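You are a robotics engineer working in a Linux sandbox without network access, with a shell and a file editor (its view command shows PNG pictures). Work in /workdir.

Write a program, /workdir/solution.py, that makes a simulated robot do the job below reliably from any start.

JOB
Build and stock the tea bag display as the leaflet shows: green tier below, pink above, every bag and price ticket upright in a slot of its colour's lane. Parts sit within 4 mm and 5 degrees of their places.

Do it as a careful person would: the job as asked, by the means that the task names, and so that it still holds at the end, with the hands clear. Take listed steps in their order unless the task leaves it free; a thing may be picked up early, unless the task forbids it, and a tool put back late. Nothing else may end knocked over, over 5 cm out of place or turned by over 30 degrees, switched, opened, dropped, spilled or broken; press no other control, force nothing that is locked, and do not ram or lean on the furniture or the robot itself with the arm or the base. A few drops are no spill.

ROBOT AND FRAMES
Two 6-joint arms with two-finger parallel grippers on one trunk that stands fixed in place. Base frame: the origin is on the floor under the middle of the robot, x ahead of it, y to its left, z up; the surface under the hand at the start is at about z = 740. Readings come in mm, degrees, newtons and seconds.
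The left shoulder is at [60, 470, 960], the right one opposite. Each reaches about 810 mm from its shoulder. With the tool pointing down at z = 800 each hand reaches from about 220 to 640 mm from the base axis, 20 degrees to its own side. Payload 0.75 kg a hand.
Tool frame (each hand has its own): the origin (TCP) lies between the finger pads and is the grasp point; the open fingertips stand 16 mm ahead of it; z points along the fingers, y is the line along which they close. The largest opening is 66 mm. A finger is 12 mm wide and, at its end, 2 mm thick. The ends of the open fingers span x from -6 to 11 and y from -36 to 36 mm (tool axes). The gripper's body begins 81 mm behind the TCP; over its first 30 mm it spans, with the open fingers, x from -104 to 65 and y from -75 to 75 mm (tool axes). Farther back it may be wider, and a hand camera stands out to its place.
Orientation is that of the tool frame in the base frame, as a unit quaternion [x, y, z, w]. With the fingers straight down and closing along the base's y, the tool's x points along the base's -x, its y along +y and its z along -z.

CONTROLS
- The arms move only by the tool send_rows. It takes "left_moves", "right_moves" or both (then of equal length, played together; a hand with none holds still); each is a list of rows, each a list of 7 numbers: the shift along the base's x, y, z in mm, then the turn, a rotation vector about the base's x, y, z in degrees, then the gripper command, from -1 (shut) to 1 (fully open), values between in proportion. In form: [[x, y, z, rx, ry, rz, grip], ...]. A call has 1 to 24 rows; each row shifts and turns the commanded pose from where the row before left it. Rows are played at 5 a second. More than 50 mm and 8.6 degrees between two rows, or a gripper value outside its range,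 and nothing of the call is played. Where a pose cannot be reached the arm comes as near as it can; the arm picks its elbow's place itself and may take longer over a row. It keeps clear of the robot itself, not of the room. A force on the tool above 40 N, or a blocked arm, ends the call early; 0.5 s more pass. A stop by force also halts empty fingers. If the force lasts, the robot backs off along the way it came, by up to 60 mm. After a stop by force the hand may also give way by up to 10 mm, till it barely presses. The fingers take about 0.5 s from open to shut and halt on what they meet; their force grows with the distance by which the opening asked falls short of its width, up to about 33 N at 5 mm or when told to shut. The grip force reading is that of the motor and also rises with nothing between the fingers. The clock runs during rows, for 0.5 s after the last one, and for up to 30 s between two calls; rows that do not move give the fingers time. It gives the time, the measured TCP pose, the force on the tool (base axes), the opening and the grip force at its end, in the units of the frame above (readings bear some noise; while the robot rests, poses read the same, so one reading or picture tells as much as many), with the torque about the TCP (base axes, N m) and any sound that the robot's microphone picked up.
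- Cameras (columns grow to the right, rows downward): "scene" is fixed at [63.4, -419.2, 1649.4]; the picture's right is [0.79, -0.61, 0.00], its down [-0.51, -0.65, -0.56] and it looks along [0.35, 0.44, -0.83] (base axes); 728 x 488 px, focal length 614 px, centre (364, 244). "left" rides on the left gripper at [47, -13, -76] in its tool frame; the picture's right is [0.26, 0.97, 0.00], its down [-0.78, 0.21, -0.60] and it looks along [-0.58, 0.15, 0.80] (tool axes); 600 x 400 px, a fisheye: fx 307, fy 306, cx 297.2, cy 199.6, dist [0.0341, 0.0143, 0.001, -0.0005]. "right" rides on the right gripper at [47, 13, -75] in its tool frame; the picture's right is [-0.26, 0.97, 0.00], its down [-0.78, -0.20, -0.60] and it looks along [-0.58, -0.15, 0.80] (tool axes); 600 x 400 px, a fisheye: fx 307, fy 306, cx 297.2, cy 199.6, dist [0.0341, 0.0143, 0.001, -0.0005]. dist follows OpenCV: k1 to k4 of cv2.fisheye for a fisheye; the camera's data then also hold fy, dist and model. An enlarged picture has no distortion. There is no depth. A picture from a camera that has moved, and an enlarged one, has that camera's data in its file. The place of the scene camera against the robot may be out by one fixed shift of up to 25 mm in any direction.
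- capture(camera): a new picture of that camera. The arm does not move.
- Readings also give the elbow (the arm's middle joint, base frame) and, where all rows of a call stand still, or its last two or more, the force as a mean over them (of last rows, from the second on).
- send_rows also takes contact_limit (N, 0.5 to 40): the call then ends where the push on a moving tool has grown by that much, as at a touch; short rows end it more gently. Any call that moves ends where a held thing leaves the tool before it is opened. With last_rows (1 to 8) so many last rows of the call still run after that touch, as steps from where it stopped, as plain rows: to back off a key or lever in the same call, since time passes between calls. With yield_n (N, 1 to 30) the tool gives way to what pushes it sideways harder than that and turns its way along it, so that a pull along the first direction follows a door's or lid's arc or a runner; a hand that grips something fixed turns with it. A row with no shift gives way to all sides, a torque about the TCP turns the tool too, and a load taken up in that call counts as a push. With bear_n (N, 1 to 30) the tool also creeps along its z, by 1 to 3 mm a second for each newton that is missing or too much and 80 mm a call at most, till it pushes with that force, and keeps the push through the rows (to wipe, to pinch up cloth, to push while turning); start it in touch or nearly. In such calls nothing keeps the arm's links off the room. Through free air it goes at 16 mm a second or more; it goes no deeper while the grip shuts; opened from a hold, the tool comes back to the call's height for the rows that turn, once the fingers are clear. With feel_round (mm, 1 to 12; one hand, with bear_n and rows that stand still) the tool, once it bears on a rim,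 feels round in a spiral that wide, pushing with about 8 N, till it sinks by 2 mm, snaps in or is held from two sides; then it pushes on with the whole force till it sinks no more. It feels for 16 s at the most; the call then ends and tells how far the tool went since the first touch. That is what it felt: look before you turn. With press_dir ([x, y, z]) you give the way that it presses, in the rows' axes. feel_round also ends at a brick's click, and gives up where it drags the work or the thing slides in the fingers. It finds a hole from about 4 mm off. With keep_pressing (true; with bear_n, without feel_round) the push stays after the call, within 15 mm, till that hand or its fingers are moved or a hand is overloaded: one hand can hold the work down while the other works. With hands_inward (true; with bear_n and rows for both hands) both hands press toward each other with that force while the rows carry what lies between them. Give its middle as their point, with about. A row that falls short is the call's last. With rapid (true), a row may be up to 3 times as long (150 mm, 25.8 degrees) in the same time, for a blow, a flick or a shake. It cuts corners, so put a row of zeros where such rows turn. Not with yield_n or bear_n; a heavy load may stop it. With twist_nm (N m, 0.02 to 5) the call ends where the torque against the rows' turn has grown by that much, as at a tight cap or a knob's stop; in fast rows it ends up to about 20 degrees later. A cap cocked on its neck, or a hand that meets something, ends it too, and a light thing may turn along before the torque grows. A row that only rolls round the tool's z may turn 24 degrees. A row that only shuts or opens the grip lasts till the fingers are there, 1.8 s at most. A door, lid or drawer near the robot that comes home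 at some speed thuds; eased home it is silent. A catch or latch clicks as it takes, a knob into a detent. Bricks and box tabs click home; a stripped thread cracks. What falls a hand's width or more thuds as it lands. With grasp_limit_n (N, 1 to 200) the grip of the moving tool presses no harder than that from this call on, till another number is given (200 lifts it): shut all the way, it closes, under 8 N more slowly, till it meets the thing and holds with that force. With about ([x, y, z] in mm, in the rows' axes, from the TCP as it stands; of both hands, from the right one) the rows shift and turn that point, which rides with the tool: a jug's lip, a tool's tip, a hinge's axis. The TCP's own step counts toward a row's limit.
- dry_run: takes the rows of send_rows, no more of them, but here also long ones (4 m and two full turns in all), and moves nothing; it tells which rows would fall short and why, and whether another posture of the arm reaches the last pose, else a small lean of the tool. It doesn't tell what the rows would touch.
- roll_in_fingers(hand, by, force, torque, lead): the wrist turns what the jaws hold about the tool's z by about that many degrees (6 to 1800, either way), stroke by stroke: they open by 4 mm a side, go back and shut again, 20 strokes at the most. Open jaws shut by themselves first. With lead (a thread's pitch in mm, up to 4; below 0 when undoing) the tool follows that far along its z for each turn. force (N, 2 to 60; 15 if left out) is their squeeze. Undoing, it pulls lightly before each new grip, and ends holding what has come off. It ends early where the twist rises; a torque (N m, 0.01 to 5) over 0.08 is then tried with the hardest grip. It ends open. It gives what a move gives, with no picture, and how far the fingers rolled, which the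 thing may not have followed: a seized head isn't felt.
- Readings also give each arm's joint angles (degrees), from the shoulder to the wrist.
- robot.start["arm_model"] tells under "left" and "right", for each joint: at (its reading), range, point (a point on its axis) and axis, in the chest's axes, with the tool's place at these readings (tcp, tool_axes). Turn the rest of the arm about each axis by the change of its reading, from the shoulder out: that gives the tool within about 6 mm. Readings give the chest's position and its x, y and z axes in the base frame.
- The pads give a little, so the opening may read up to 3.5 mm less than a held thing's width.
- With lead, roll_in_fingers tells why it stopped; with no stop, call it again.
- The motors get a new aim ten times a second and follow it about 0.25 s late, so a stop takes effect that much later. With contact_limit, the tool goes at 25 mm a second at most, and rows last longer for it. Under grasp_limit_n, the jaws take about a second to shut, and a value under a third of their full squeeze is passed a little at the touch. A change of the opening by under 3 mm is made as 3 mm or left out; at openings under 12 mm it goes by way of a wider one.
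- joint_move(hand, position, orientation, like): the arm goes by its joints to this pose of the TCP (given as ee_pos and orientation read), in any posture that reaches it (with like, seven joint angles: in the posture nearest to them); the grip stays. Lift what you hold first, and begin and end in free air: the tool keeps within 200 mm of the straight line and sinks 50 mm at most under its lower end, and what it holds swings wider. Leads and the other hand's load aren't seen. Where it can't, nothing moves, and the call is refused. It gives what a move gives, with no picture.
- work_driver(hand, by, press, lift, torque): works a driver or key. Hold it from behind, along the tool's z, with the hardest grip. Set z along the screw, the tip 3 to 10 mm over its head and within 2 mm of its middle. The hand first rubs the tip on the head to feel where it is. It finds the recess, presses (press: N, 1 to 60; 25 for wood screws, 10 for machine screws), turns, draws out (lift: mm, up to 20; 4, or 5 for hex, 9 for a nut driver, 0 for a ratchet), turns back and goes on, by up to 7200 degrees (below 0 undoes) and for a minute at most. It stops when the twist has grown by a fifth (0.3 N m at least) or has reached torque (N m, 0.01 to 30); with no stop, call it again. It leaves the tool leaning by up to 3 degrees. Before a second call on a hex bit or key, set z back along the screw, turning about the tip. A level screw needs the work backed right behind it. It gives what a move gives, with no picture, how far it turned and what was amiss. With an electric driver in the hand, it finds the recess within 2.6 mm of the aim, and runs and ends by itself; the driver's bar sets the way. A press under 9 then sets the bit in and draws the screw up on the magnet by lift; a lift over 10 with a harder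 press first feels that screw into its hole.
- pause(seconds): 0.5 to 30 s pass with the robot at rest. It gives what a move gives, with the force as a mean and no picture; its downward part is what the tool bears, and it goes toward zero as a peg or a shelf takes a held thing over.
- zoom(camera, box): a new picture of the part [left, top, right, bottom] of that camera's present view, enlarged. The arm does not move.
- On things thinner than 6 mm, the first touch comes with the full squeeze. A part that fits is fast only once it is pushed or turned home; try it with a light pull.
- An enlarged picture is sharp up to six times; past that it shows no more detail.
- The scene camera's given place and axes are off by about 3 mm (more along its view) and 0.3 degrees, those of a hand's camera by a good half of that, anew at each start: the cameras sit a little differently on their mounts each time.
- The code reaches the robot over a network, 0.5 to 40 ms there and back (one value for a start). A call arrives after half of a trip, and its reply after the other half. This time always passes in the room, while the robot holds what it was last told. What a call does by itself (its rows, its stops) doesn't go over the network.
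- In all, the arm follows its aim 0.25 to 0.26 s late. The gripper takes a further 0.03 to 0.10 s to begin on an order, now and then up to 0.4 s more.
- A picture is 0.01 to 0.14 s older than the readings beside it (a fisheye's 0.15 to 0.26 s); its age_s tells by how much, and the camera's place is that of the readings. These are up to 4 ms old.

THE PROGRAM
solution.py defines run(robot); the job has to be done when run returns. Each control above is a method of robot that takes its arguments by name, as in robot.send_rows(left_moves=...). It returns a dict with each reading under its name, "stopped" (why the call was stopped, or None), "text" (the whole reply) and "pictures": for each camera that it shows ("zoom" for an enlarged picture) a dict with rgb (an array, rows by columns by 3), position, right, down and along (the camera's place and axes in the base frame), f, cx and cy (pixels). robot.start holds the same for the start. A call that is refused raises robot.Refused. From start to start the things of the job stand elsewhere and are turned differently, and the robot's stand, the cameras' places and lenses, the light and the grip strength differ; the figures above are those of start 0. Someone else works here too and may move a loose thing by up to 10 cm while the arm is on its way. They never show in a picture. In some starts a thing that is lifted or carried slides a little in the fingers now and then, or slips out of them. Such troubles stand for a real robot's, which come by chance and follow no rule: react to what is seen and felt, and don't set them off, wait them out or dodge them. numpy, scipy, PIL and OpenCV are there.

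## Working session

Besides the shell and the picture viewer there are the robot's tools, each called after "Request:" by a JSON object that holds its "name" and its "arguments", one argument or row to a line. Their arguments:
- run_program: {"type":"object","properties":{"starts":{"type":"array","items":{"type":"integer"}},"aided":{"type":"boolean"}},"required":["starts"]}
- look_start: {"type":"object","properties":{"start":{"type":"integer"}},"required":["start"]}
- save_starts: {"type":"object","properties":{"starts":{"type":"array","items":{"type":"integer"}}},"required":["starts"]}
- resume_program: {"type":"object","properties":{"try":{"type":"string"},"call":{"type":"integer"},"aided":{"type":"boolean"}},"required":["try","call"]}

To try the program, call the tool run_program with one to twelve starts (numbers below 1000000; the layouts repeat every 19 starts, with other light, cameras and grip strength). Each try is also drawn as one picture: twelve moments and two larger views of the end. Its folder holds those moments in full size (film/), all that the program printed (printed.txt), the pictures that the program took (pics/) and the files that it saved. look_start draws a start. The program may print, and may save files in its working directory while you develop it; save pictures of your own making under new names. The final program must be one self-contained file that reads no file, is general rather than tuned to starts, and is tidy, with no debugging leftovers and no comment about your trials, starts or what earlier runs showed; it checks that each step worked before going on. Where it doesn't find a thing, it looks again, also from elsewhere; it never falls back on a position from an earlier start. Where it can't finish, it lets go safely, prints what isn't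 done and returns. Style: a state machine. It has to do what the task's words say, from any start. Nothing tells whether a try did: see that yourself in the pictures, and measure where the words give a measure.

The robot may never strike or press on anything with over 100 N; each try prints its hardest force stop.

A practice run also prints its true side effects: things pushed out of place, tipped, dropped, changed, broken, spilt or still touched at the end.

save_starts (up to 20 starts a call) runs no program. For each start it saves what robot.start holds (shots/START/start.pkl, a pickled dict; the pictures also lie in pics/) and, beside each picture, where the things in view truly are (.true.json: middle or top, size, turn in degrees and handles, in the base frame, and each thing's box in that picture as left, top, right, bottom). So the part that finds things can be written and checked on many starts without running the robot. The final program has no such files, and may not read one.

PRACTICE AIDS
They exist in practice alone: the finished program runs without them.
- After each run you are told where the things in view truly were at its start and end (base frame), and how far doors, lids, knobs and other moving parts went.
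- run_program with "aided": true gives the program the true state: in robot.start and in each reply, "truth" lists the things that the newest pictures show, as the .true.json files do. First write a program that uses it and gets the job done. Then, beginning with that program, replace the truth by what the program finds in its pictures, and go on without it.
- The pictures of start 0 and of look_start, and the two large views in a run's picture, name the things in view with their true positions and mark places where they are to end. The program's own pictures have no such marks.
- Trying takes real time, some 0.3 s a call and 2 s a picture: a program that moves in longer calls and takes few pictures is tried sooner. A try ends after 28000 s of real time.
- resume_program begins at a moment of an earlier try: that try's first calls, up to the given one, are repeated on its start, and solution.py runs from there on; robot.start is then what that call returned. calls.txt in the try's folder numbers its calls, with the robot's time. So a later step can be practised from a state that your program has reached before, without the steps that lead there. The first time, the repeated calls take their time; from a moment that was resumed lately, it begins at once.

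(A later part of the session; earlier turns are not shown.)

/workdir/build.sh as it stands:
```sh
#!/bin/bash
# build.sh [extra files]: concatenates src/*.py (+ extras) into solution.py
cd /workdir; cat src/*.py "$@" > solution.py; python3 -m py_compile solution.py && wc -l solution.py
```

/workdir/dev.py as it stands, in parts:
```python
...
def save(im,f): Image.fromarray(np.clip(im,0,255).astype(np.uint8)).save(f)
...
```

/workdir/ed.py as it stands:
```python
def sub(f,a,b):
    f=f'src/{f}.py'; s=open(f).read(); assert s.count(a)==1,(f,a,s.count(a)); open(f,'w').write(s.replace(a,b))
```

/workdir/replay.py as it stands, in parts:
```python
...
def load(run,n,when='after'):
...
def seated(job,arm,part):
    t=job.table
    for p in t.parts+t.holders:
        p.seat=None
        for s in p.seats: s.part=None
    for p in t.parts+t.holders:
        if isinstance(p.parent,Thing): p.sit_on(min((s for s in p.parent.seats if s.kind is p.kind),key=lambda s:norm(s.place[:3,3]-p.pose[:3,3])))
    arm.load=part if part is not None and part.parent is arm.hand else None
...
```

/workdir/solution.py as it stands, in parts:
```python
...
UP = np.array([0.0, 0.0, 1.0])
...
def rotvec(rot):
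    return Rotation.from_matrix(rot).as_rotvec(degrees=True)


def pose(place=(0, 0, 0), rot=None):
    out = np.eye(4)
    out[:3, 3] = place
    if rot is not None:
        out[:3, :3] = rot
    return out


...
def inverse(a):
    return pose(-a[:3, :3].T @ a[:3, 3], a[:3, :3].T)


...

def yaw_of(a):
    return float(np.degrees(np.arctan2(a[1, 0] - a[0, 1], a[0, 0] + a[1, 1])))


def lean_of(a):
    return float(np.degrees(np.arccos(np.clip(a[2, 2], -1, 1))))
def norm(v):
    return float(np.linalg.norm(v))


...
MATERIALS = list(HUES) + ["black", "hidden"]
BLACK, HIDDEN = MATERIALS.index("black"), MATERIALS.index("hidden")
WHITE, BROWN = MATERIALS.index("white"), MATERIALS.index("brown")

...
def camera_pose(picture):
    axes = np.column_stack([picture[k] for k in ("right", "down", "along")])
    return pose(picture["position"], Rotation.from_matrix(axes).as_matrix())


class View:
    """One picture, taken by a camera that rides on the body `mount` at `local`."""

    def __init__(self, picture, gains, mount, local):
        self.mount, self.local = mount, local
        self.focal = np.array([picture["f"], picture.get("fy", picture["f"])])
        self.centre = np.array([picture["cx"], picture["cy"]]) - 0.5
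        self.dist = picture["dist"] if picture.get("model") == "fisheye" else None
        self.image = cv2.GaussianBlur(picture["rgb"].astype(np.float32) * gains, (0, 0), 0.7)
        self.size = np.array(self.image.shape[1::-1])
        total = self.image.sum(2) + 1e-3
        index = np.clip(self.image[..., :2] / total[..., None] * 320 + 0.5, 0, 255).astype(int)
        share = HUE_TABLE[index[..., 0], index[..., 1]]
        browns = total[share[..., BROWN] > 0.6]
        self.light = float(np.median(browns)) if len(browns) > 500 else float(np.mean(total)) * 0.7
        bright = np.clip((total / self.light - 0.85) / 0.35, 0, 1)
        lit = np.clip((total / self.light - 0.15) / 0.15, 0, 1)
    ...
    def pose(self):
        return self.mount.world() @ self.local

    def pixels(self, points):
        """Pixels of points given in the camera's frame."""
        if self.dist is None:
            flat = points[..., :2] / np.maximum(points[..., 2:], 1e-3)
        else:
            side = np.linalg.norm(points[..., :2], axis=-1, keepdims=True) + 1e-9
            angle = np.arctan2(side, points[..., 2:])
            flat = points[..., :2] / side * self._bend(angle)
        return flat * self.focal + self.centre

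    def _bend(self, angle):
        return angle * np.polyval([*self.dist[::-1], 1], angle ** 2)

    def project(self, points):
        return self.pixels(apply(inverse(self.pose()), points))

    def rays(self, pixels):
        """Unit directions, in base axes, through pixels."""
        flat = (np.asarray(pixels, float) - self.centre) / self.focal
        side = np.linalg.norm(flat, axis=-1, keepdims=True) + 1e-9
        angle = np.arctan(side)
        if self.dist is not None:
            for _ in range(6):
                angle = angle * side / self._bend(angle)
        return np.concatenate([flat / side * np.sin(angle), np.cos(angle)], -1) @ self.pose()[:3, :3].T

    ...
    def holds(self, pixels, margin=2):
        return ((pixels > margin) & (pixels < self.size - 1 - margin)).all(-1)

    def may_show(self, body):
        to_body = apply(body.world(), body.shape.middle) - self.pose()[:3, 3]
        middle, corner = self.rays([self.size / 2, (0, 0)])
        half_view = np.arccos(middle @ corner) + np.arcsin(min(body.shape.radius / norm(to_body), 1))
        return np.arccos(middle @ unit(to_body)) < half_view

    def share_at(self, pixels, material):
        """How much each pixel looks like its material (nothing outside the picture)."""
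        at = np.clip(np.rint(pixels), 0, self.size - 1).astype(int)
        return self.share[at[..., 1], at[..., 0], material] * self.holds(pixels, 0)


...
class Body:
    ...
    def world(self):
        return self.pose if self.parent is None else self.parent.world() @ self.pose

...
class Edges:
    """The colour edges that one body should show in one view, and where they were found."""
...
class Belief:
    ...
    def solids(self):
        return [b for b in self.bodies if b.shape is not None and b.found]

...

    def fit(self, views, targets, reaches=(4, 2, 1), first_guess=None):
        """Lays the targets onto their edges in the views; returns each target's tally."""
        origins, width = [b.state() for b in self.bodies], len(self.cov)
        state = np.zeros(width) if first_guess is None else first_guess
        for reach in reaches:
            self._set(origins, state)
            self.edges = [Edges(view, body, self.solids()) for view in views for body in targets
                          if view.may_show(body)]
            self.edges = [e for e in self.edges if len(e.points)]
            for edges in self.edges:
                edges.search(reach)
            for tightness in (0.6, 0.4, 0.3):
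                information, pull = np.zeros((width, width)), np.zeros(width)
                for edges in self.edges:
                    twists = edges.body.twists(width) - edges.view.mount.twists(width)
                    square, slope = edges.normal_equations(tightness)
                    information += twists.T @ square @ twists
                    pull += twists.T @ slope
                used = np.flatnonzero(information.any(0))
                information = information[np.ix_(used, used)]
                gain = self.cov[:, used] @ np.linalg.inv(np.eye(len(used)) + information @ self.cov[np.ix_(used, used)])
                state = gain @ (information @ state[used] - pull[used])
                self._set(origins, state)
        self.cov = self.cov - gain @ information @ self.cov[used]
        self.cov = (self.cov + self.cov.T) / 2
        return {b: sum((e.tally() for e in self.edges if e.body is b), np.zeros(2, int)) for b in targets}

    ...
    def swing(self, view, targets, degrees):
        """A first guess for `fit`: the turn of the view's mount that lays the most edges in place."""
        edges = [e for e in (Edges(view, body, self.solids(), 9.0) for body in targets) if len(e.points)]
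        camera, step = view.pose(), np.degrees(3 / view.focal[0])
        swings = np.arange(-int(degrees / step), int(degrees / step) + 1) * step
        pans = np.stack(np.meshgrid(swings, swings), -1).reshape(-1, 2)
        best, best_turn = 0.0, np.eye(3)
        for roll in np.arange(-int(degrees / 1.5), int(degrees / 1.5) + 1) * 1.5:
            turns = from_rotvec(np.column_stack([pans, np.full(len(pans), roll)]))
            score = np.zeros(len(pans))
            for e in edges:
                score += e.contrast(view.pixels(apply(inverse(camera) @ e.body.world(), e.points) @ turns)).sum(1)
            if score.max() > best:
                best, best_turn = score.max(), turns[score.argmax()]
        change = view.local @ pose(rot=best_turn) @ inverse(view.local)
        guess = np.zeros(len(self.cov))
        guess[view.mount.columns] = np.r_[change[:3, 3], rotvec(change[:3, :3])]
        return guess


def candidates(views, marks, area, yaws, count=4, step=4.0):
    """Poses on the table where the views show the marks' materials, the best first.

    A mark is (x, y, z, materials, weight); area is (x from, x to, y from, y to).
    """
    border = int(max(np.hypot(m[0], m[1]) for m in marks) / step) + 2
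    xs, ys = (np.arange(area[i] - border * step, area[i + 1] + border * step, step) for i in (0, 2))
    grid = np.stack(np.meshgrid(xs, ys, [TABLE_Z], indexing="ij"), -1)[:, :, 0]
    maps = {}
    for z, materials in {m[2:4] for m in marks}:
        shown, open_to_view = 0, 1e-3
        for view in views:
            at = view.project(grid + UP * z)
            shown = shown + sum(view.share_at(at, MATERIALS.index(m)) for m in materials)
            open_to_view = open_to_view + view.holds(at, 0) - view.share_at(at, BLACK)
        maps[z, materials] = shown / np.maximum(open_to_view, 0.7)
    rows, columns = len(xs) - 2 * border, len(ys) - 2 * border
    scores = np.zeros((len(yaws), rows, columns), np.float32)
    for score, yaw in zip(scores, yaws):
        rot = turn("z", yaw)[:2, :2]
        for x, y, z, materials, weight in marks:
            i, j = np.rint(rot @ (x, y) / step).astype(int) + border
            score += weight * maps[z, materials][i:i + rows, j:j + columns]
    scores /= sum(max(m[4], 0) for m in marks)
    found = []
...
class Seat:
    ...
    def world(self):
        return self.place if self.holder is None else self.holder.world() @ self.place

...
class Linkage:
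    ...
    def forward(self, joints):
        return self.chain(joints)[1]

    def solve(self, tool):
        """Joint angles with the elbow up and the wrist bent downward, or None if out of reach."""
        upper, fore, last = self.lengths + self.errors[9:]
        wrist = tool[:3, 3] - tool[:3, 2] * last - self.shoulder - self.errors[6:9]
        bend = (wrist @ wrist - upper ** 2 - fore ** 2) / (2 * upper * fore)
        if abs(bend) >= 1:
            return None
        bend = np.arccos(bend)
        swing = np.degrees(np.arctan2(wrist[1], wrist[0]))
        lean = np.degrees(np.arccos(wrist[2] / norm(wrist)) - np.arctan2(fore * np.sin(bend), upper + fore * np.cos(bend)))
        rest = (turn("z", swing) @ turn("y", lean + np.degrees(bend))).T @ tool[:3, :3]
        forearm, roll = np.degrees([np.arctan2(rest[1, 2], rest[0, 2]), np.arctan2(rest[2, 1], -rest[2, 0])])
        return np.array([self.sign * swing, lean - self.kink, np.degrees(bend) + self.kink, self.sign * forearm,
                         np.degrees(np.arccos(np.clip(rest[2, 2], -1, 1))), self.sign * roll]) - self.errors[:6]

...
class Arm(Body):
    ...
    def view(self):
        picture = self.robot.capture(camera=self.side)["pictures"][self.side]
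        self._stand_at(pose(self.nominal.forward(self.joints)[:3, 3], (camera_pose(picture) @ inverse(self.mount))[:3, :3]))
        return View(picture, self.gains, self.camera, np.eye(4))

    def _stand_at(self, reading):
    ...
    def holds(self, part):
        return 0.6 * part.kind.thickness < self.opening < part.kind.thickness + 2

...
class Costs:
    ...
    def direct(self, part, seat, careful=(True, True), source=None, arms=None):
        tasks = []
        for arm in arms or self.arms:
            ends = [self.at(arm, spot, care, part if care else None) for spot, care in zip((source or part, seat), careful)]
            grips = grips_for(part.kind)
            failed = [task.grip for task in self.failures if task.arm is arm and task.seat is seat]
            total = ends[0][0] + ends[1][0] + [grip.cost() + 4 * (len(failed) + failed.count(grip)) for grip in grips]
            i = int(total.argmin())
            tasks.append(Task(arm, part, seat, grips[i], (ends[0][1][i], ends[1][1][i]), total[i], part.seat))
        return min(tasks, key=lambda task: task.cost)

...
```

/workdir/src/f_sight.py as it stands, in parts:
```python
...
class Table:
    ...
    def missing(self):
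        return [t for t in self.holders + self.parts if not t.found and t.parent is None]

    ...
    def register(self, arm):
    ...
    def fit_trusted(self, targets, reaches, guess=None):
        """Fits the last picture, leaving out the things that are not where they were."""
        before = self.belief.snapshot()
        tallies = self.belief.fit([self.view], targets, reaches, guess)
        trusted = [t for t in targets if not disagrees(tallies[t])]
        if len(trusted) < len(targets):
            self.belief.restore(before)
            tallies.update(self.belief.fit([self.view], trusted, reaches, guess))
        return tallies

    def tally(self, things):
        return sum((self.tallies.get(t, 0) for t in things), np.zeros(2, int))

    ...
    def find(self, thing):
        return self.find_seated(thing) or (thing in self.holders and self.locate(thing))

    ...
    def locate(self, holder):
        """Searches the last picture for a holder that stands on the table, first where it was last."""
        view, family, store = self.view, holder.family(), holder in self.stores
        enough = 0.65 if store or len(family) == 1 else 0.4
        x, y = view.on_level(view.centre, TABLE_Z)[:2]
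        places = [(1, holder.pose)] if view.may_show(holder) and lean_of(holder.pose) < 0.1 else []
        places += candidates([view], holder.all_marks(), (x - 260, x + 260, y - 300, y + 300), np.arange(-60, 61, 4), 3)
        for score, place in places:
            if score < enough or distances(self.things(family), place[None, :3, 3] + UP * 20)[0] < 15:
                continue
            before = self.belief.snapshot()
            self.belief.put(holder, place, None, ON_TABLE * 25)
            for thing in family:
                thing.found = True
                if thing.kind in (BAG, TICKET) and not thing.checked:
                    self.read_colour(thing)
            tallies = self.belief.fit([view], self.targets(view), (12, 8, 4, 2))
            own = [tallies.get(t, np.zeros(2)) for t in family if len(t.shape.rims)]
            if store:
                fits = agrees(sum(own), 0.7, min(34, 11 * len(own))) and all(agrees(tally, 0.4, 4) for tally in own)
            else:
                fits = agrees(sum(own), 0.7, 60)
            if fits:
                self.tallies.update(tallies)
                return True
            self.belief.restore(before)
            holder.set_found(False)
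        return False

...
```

```bash
cd /workdir && rm -rf old/src_ctx10 && cp -r src old/src_ctx10 && cp solution.py old/solution_ctx10.py && cat > t_tmp.py <<'EOF'
from ed import sub
sub('a_base','''def yaw_of(a):
    return float(np.degrees(np.arctan2(a[1, 0] - a[0, 1], a[0, 0] + a[1, 1])))


''','')
sub('b_vision','''BLACK, HIDDEN = MATERIALS.index("black"), MATERIALS.index("hidden")
WHITE, BROWN = MATERIALS.index("white"), MATERIALS.index("brown")''','''BLACK, WHITE, BROWN = (MATERIALS.index(name) for name in ("black", "white", "brown"))''')
sub('b_vision','''    """One picture, taken by a camera that rides on the body `mount` at `local`."""

    def __init__(self, picture, gains, mount, local):
        self.mount, self.local = mount, local
        self.focal = np.array([picture["f"], picture.get("fy", picture["f"])])
        self.centre = np.array([picture["cx"], picture["cy"]]) - 0.5
        self.dist = picture["dist"] if picture.get("model") == "fisheye" else None
''','''    """One picture from a hand's fisheye camera."""

    def __init__(self, picture, gains, camera):
        self.camera, self.dist = camera, picture["dist"]
        self.focal = np.array([picture["f"], picture["fy"]])
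        self.centre = np.array([picture["cx"], picture["cy"]]) - 0.5
''')
sub('b_vision','return self.mount.world() @ self.local','return self.camera.world()')
sub('b_vision','''        if self.dist is None:
            flat = points[..., :2] / np.maximum(points[..., 2:], 1e-3)
        else:
            side = np.linalg.norm(points[..., :2], axis=-1, keepdims=True) + 1e-9
            angle = np.arctan2(side, points[..., 2:])
            flat = points[..., :2] / side * self._bend(angle)
        return flat * self.focal + self.centre
''','''        side = np.linalg.norm(points[..., :2], axis=-1, keepdims=True) + 1e-9
        angle = np.arctan2(side, points[..., 2:])
        return points[..., :2] / side * self._bend(angle) * self.focal + self.centre
''')
sub('b_vision','''        if self.dist is not None:
            for _ in range(6):
                angle = angle * side / self._bend(angle)
''','''        for _ in range(6):
            angle = angle * side / self._bend(angle)
''')
sub('b_vision','''    def fit(self, views, targets, reaches=(4, 2, 1), first_guess=None):
        """Lays the targets onto their edges in the views; returns each target's tally."""''','''    def fit(self, view, targets, reaches, first_guess=None):
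        """Lays the targets onto their edges in the view; returns each target's tally."""''')
sub('b_vision','''            self.edges = [Edges(view, body, self.solids()) for view in views for body in targets
                          if view.may_show(body)]
            self.edges = [e for e in self.edges if len(e.points)]
            for edges in self.edges:
''','''            shown = [Edges(view, body, self.solids()) for body in targets if view.may_show(body)]
            shown = [edges for edges in shown if len(edges.points)]
            for edges in shown:
''')
sub('b_vision','''                for edges in self.edges:
                    twists = edges.body.twists(width) - edges.view.mount.twists(width)''','''                for edges in shown:
                    twists = edges.body.twists(width) - view.camera.twists(width)''')
sub('b_vision','for e in self.edges if e.body is b','for e in shown if e.body is b')
sub('b_vision',"the turn of the view's mount that","the turn of the camera that")
sub('b_vision','''        change = view.local @ pose(rot=best_turn) @ inverse(view.local)
        guess = np.zeros(len(self.cov))
        guess[view.mount.columns] = np.r_[change[:3, 3], rotvec(change[:3, :3])]
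''','''        guess = np.zeros(len(self.cov))
        guess[view.camera.columns[3:]] = rotvec(best_turn)
''')
sub('b_vision','''def candidates(views, marks, area, yaws, count=4, step=4.0):
    """Poses on the table where the views show the marks' materials, the best first.''','''def candidates(view, marks, area, yaws, count, step=4.0):
    """Poses on the table where the view shows the marks' materials, the best first.''')
sub('b_vision','''        shown, open_to_view = 0, 1e-3
        for view in views:
            at = view.project(grid + UP * z)
            shown = shown + sum(view.share_at(at, MATERIALS.index(m)) for m in materials)
            open_to_view = open_to_view + view.holds(at, 0) - view.share_at(at, BLACK)
        maps[z, materials] = shown / np.maximum(open_to_view, 0.7)
''','''        at = view.project(grid + UP * z)
        shown = sum(view.share_at(at, MATERIALS.index(m)) for m in materials)
        maps[z, materials] = shown / np.maximum(view.holds(at, 0) - view.share_at(at, BLACK), 0.7)
''')
sub('d_arm','''        lean = np.degrees(np.arccos(wrist[2] / norm(wrist)) - np.arctan2(fore * np.sin(bend), upper + fore * np.cos(bend)))
''','''        at_shoulder = np.arctan2(fore * np.sin(bend), upper + fore * np.cos(bend))
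        lean = np.degrees(np.arccos(wrist[2] / norm(wrist)) - at_shoulder)
''')
sub('d_arm','''        self._stand_at(pose(self.nominal.forward(self.joints)[:3, 3], (camera_pose(picture) @ inverse(self.mount))[:3, :3]))
        return View(picture, self.gains, self.camera, np.eye(4))''','''        rot = (camera_pose(picture) @ inverse(self.mount))[:3, :3]
        self._stand_at(pose(self.nominal.forward(self.joints)[:3, 3], rot))
        return View(picture, self.gains, self.camera)''')
sub('g_job','''            ends = [self.at(arm, spot, care, part if care else None) for spot, care in zip((source or part, seat), careful)]
''','''            ends = [self.at(arm, spot, care, part if care else None)
                    for spot, care in zip((source or part, seat), careful)]
''')
import re
s=open('src/f_sight.py').read()
s=s.replace('fit([self.view],','fit(self.view,').replace('fit([view],','fit(view,').replace('candidates([view],','candidates(view,')
open('src/f_sight.py','w').write(s)
EOF
python3 t_tmp.py && ./build.sh && grep -n "\[view\]\|\[self.view\]\|view.mount\|\.local\b" solution.py; awk 'length > 120 {print FILENAME": "FNR": "$0}' solution.py; cat snapl.py; cat mock.py | head -60; ls runs | tail -5; ls runs/034_start160 | head; ls runs/034_start160/pics | head -5; python3 - <<'EOF'
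import pickle
s=pickle.load(open('/workdir/shots/0/start.pkl','rb'))
print({k:v for k,v in s['pictures']['left'].items() if k!='rgb'})
EOF
```

```text
2020 solution.py
"""loads a job snapshot of a run with the CURRENT sources"""
import sys,pickle,types,os,glob
import numpy as np
def module():
    code=''.join(open(f).read() for f in sorted(glob.glob('/workdir/src/*.py')))+open('/workdir/dbg.py').read()
    os.chdir('/tmp'); m=types.ModuleType('<run_path>'); sys.modules['<run_path>']=m; exec(code,m.__dict__); os.chdir('/workdir'); return m
M=module()
_D={}
def dump(run):
    if run not in _D: _D.clear(); _D[run]=pickle.load(open(f'/workdir/runs/{run}/dump.pkl','rb'))
    return _D[run]
def job_at(run,call,name=None):
    D=dump(run)
    class R: start=D['start']; Refused=Exception
    n,nm,data=[s for s in D['snaps'] if s[0]>=call and (name is None or s[1]==name)][0]
    return M.unsnap(data,R())
globals().update({k:v for k,v in M.__dict__.items() if not k.startswith('__') and k not in('run','module','dump')})
"""planner-only test: perfect robot, perfect sight"""
from dev import *
import time,traceback
exec(src())
class Bot:
    Refused=Exception
    def __init__(s,st):
        s.start=st; s.p={h:pose(st[h+'_ee_pos'],Rotation.from_quat(st[h+'_orientation']).as_matrix()) for h in HANDS}; s.o={h:66 for h in HANDS}; s.calls=0; s.rows=0
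    def rep(s):
        s.calls+=1; r={'stopped':None}
        for h in HANDS: r[h+'_ee_pos']=s.p[h][:3,3]; r[h+'_orientation']=Rotation.from_matrix(s.p[h][:3,:3]).as_quat(); r[h+'_opening']=s.o[h]; r[h+'_ft_force']=np.zeros(3)
        return r
    def joint_move(s,hand,position,orientation,like): s.p[hand]=pose(position,Rotation.from_quat(orientation).as_matrix()); return s.rep()
    def send_rows(s,**k):
        for h in HANDS:
            rows=k.get(h+'_moves',[]); assert len(rows)<=24; s.rows+=len(rows)
            for r in rows:
                assert norm(r[:3])<=50 and norm(r[3:6])<=8.6; s.p[h]=moved(s.p[h],np.array(r[:6])); s.o[h]=max((r[6]+1)*33,0) if r[6]>-1 else s.job.task.part.kind.thickness
        return s.rep()
Arm._lag=lambda s,q,sd:np.zeros(6)
def look(s,arm):
    s.looks+=1; s.tallies=collections.defaultdict(lambda:np.array([99,99])); return s.tallies
Table.has_moved=lambda *a:False; Table.look=look; Table.looks=0; Table.refit=lambda *a,**k:True; Table.recheck=lambda *a,**k:True
def setup(n,seed=0):
    st=pickle.load(open(f'shots/{n}/start.pkl','rb')); T=json.load(open(f'shots/{n}/pics/000_scene.true.json'))['things']; rng=np.random.default_rng(n+seed)
    bot=Bot(st); job=bot.job=Job(bot); t=job.table
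    fp=lambda x:flat_pose(*x['centre'][:2],740,x['yaw']+90)
    t.green.pose,t.pink.pose=fp(T[0]),fp(T[1])
    for cad,bags in zip(t.stores,(T[2:8],T[8:14])):
        c=np.mean([b['centre'] for b in bags],0); cad.pose=flat_pose(c[0],c[1],740,bags[0]['yaw']+90)
        for seat,b in zip(cad.seats,sorted(bags,key=lambda b:b['centre'][0])): seat.part.colour=b['name'].split('-')[0]
    a,b=np.array(T[14]['centre']),np.array(T[15]['centre']); u=unit(b-a); c=(a+b)/2+np.cross(u,UP)*24
    t.stores[2].pose=flat_pose(c[0],c[1],740,np.degrees(np.arctan2(u[1],u[0])))
    t.stores[3].pose=flat_pose(rng.choice([340,600,600])+T[0]['centre'][0]-535,t.stores[0].place()[1]+135,740,rng.uniform(-35,35))
    for seat,c in zip(t.stores[3].seats,('blue','red','yellow')): seat.part.colour=c
    for x in t.holders+t.parts: x.found=True
    Table.find=lambda s,h:True
    return bot,job
if __name__=='__main__':
  for n in map(int,sys.argv[1:]):
    bot,job=setup(n); t0=time.time(); log=[]; state=job.survey
    try:
        while state:
            if state==job.approach:
                k=job.task; log.append(f"{k.arm.side[0].upper()}{(k.part.colour or 'p')[0]}{'' if k.seat.suits(k.part) else '*'}:{k.grip.tilt}{'' if k.grip.camera_above else 'v'}{'o%d'%k.grip.offset if k.grip.offset else ''}{'L%.0f'%lean_of(k.turns[0]) if lean_of(k.turns[0])>1 else ''}({k.cost:.0f})")
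            last=state; state=state()
    except Trouble as e: log.append(f'!!! {last.__name__} {e}')
    except Exception: traceback.print_exc()
    print(n,len(log),f'{time.time()-t0:.0f}s calls {bot.calls} rows {bot.rows}',job.front.place[:2,3].round(),' '.join(l for l in log if '!' in l or 'L' in l[1:] or '*' in l or float(l[l.index('(')+1:-1])>14),flush=True)
034_start170
034_start171
035_start162
035_start165
035_start166
L000.jpg
L001.jpg
L002.jpg
L003.jpg
L004.jpg
L005.jpg
L006.jpg
L007.jpg
L008.jpg
L009.jpg
000_left.json
000_left.png
000_right.json
000_right.png
000_scene.json
{'position': array([ 276.1,  131.9, 1114. ]), 'right': array([-0.2528,  0.9673,  0.0192]), 'down': array([0.7839, 0.1932, 0.59  ]), 'along': array([ 0.5671,  0.1641, -0.8071]), 'f': 307.0, 'cx': 297.2, 'cy': 199.6, 'fy': 306.0, 'dist': array([ 0.0341,  0.0143,  0.001 , -0.0005]), 'model': 'fisheye', 'age_s': 0.19}
```

```bash
cd /workdir && cat replay.py | head -50; ls runs/034_start160/pics | sed -n 6,12p; ./py mock.py 0 5
```

```text
"""rebuilds the belief and the view of one look of a run"""
from dev import *
exec(src())
np.set_printoptions(suppress=True,linewidth=220,precision=2)
def six(a): return np.r_[a[:3,3],rotvec(a[:3,:3])]
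class Stub:
    Refused=Exception
    def __init__(s,st): s.start=st
_D={}
def dump(run):
    if run not in _D: _D[run]=pickle.load(open(f'runs/{run}/dump.pkl','rb'))
    return _D[run]
def picfile(run,n):
    fs=sorted((f for f in glob.glob(f'runs/{run}/pics/*.png') if not os.path.basename(f).startswith('000') and ('left' in f or 'right' in f)),key=lambda f:int(os.path.basename(f).split('_')[0]))
    return fs[n]
def load(run,n,when='after'):
    D=dump(run); L=D['looks'][n]; st=D.get('start') or pickle.load(open(f'shots/{int(run.split("start")[1])%19}/start.pkl','rb'))
    job=Job(Stub(st)); B=job.belief; states,cov=L[when]
    for a,q in zip(job.arms,L['joints']): a.joints=q
    B.restore(([(s,None if p is None else B.bodies[p]) for s,p in states],cov.astype(float)))
    for b,f,name in zip(B.bodies,L['found'],L['names']):
        b.found=f
        if isinstance(b,Thing) and b.kind in (BAG,TICKET) and name.split()[0] in TAGS: b.colour=name.split()[0]; b.shape=part_shape(b.kind,b.colour)
    arm=job.arms[HANDS.index(L['side'])]; arm.mount,arm.gains,arm.opening=L['mount'],L['gains'],L['opening']
    job.table.view=View(loadpic(picfile(run,n)),arm.gains,arm.camera,np.eye(4))
    job.table.tallies=collections.defaultdict(lambda:np.zeros(2,int))
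    return job,arm,(B.bodies[L['part']] if L['part'] is not None else None)
def show(job,things=None,k=3,box=None,dots=True):
    t=job.table; es=[Edges(t.view,b,job.belief.solids()) for b in (things or t.targets(t.view))]; es=[e for e in es if len(e.points)]
    for e in es: e.search(1.5)
    im=overlay(t.view,es if dots else [],k)
    return im if box is None else im[box[1]*k:box[3]*k,box[0]*k:box[2]*k]
def seated(job,arm,part):
    t=job.table
    for p in t.parts+t.holders:
        p.seat=None
        for s in p.seats: s.part=None
    for p in t.parts+t.holders:
        if isinstance(p.parent,Thing): p.sit_on(min((s for s in p.parent.seats if s.kind is p.kind),key=lambda s:norm(s.place[:3,3]-p.pose[:3,3])))
    arm.load=part if part is not None and part.parent is arm.hand else None
def runs(args): return sum((sorted(os.path.basename(p) for p in glob.glob(f'runs/{a}*')) for a in args),[])
000_scene.png
006_left.json
006_left.png
010_left.json
010_left.png
014_left.json
014_left.png
0 24 45s calls 426 rows 3687 [365.  30.] 
5 24 41s calls 421 rows 3677 [380.  37.] 
```

```bash
cd /workdir && sed -i 's/arm.camera,np.eye(4))/arm.camera)/' replay.py && cat > t_tmp.py <<'EOF'
import sys,glob,dev
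which=sys.argv[1]
dev.src=lambda:''.join(open(f).read() for f in sorted(glob.glob(f'/workdir/{which}/*.py')))
code=open('replay.py').read()
if which!='src': code=code.replace('arm.gains,arm.camera)','arm.gains,arm.camera,np.eye(4))')
exec(code)
out=[]
for n in (0,1,2,6,15,30,60,90):
    job,arm,part=load('034_start160',n,'before'); seated(job,arm,part)
    job.table.register(arm)
    for h in job.table.missing(): job.table.find(h)
    out.append(np.concatenate([b.world().ravel() for b in job.belief.bodies]))
np.save(f'/tmp/eq_{which.replace("/","_")}.npy',np.array(out))
EOF
./py t_tmp.py src & ./py t_tmp.py old/src_ctx10; wait; python3 -c "
import numpy as np
a,b=np.load('/tmp/eq_src.npy'),np.load('/tmp/eq_old_src_ctx10.npy'); print(np.abs(a-b).max(1))"
```

```text
[0. 0. 0. 0. 0. 0. 0. 0.]
```

```bash
cd /workdir && ./build.sh && md5sum solution.py && cp solution.py old/solution_clean_a.py
```

```text
2020 solution.py
cfaf3d1a5f5262cf0c02844abd362517  solution.py
```

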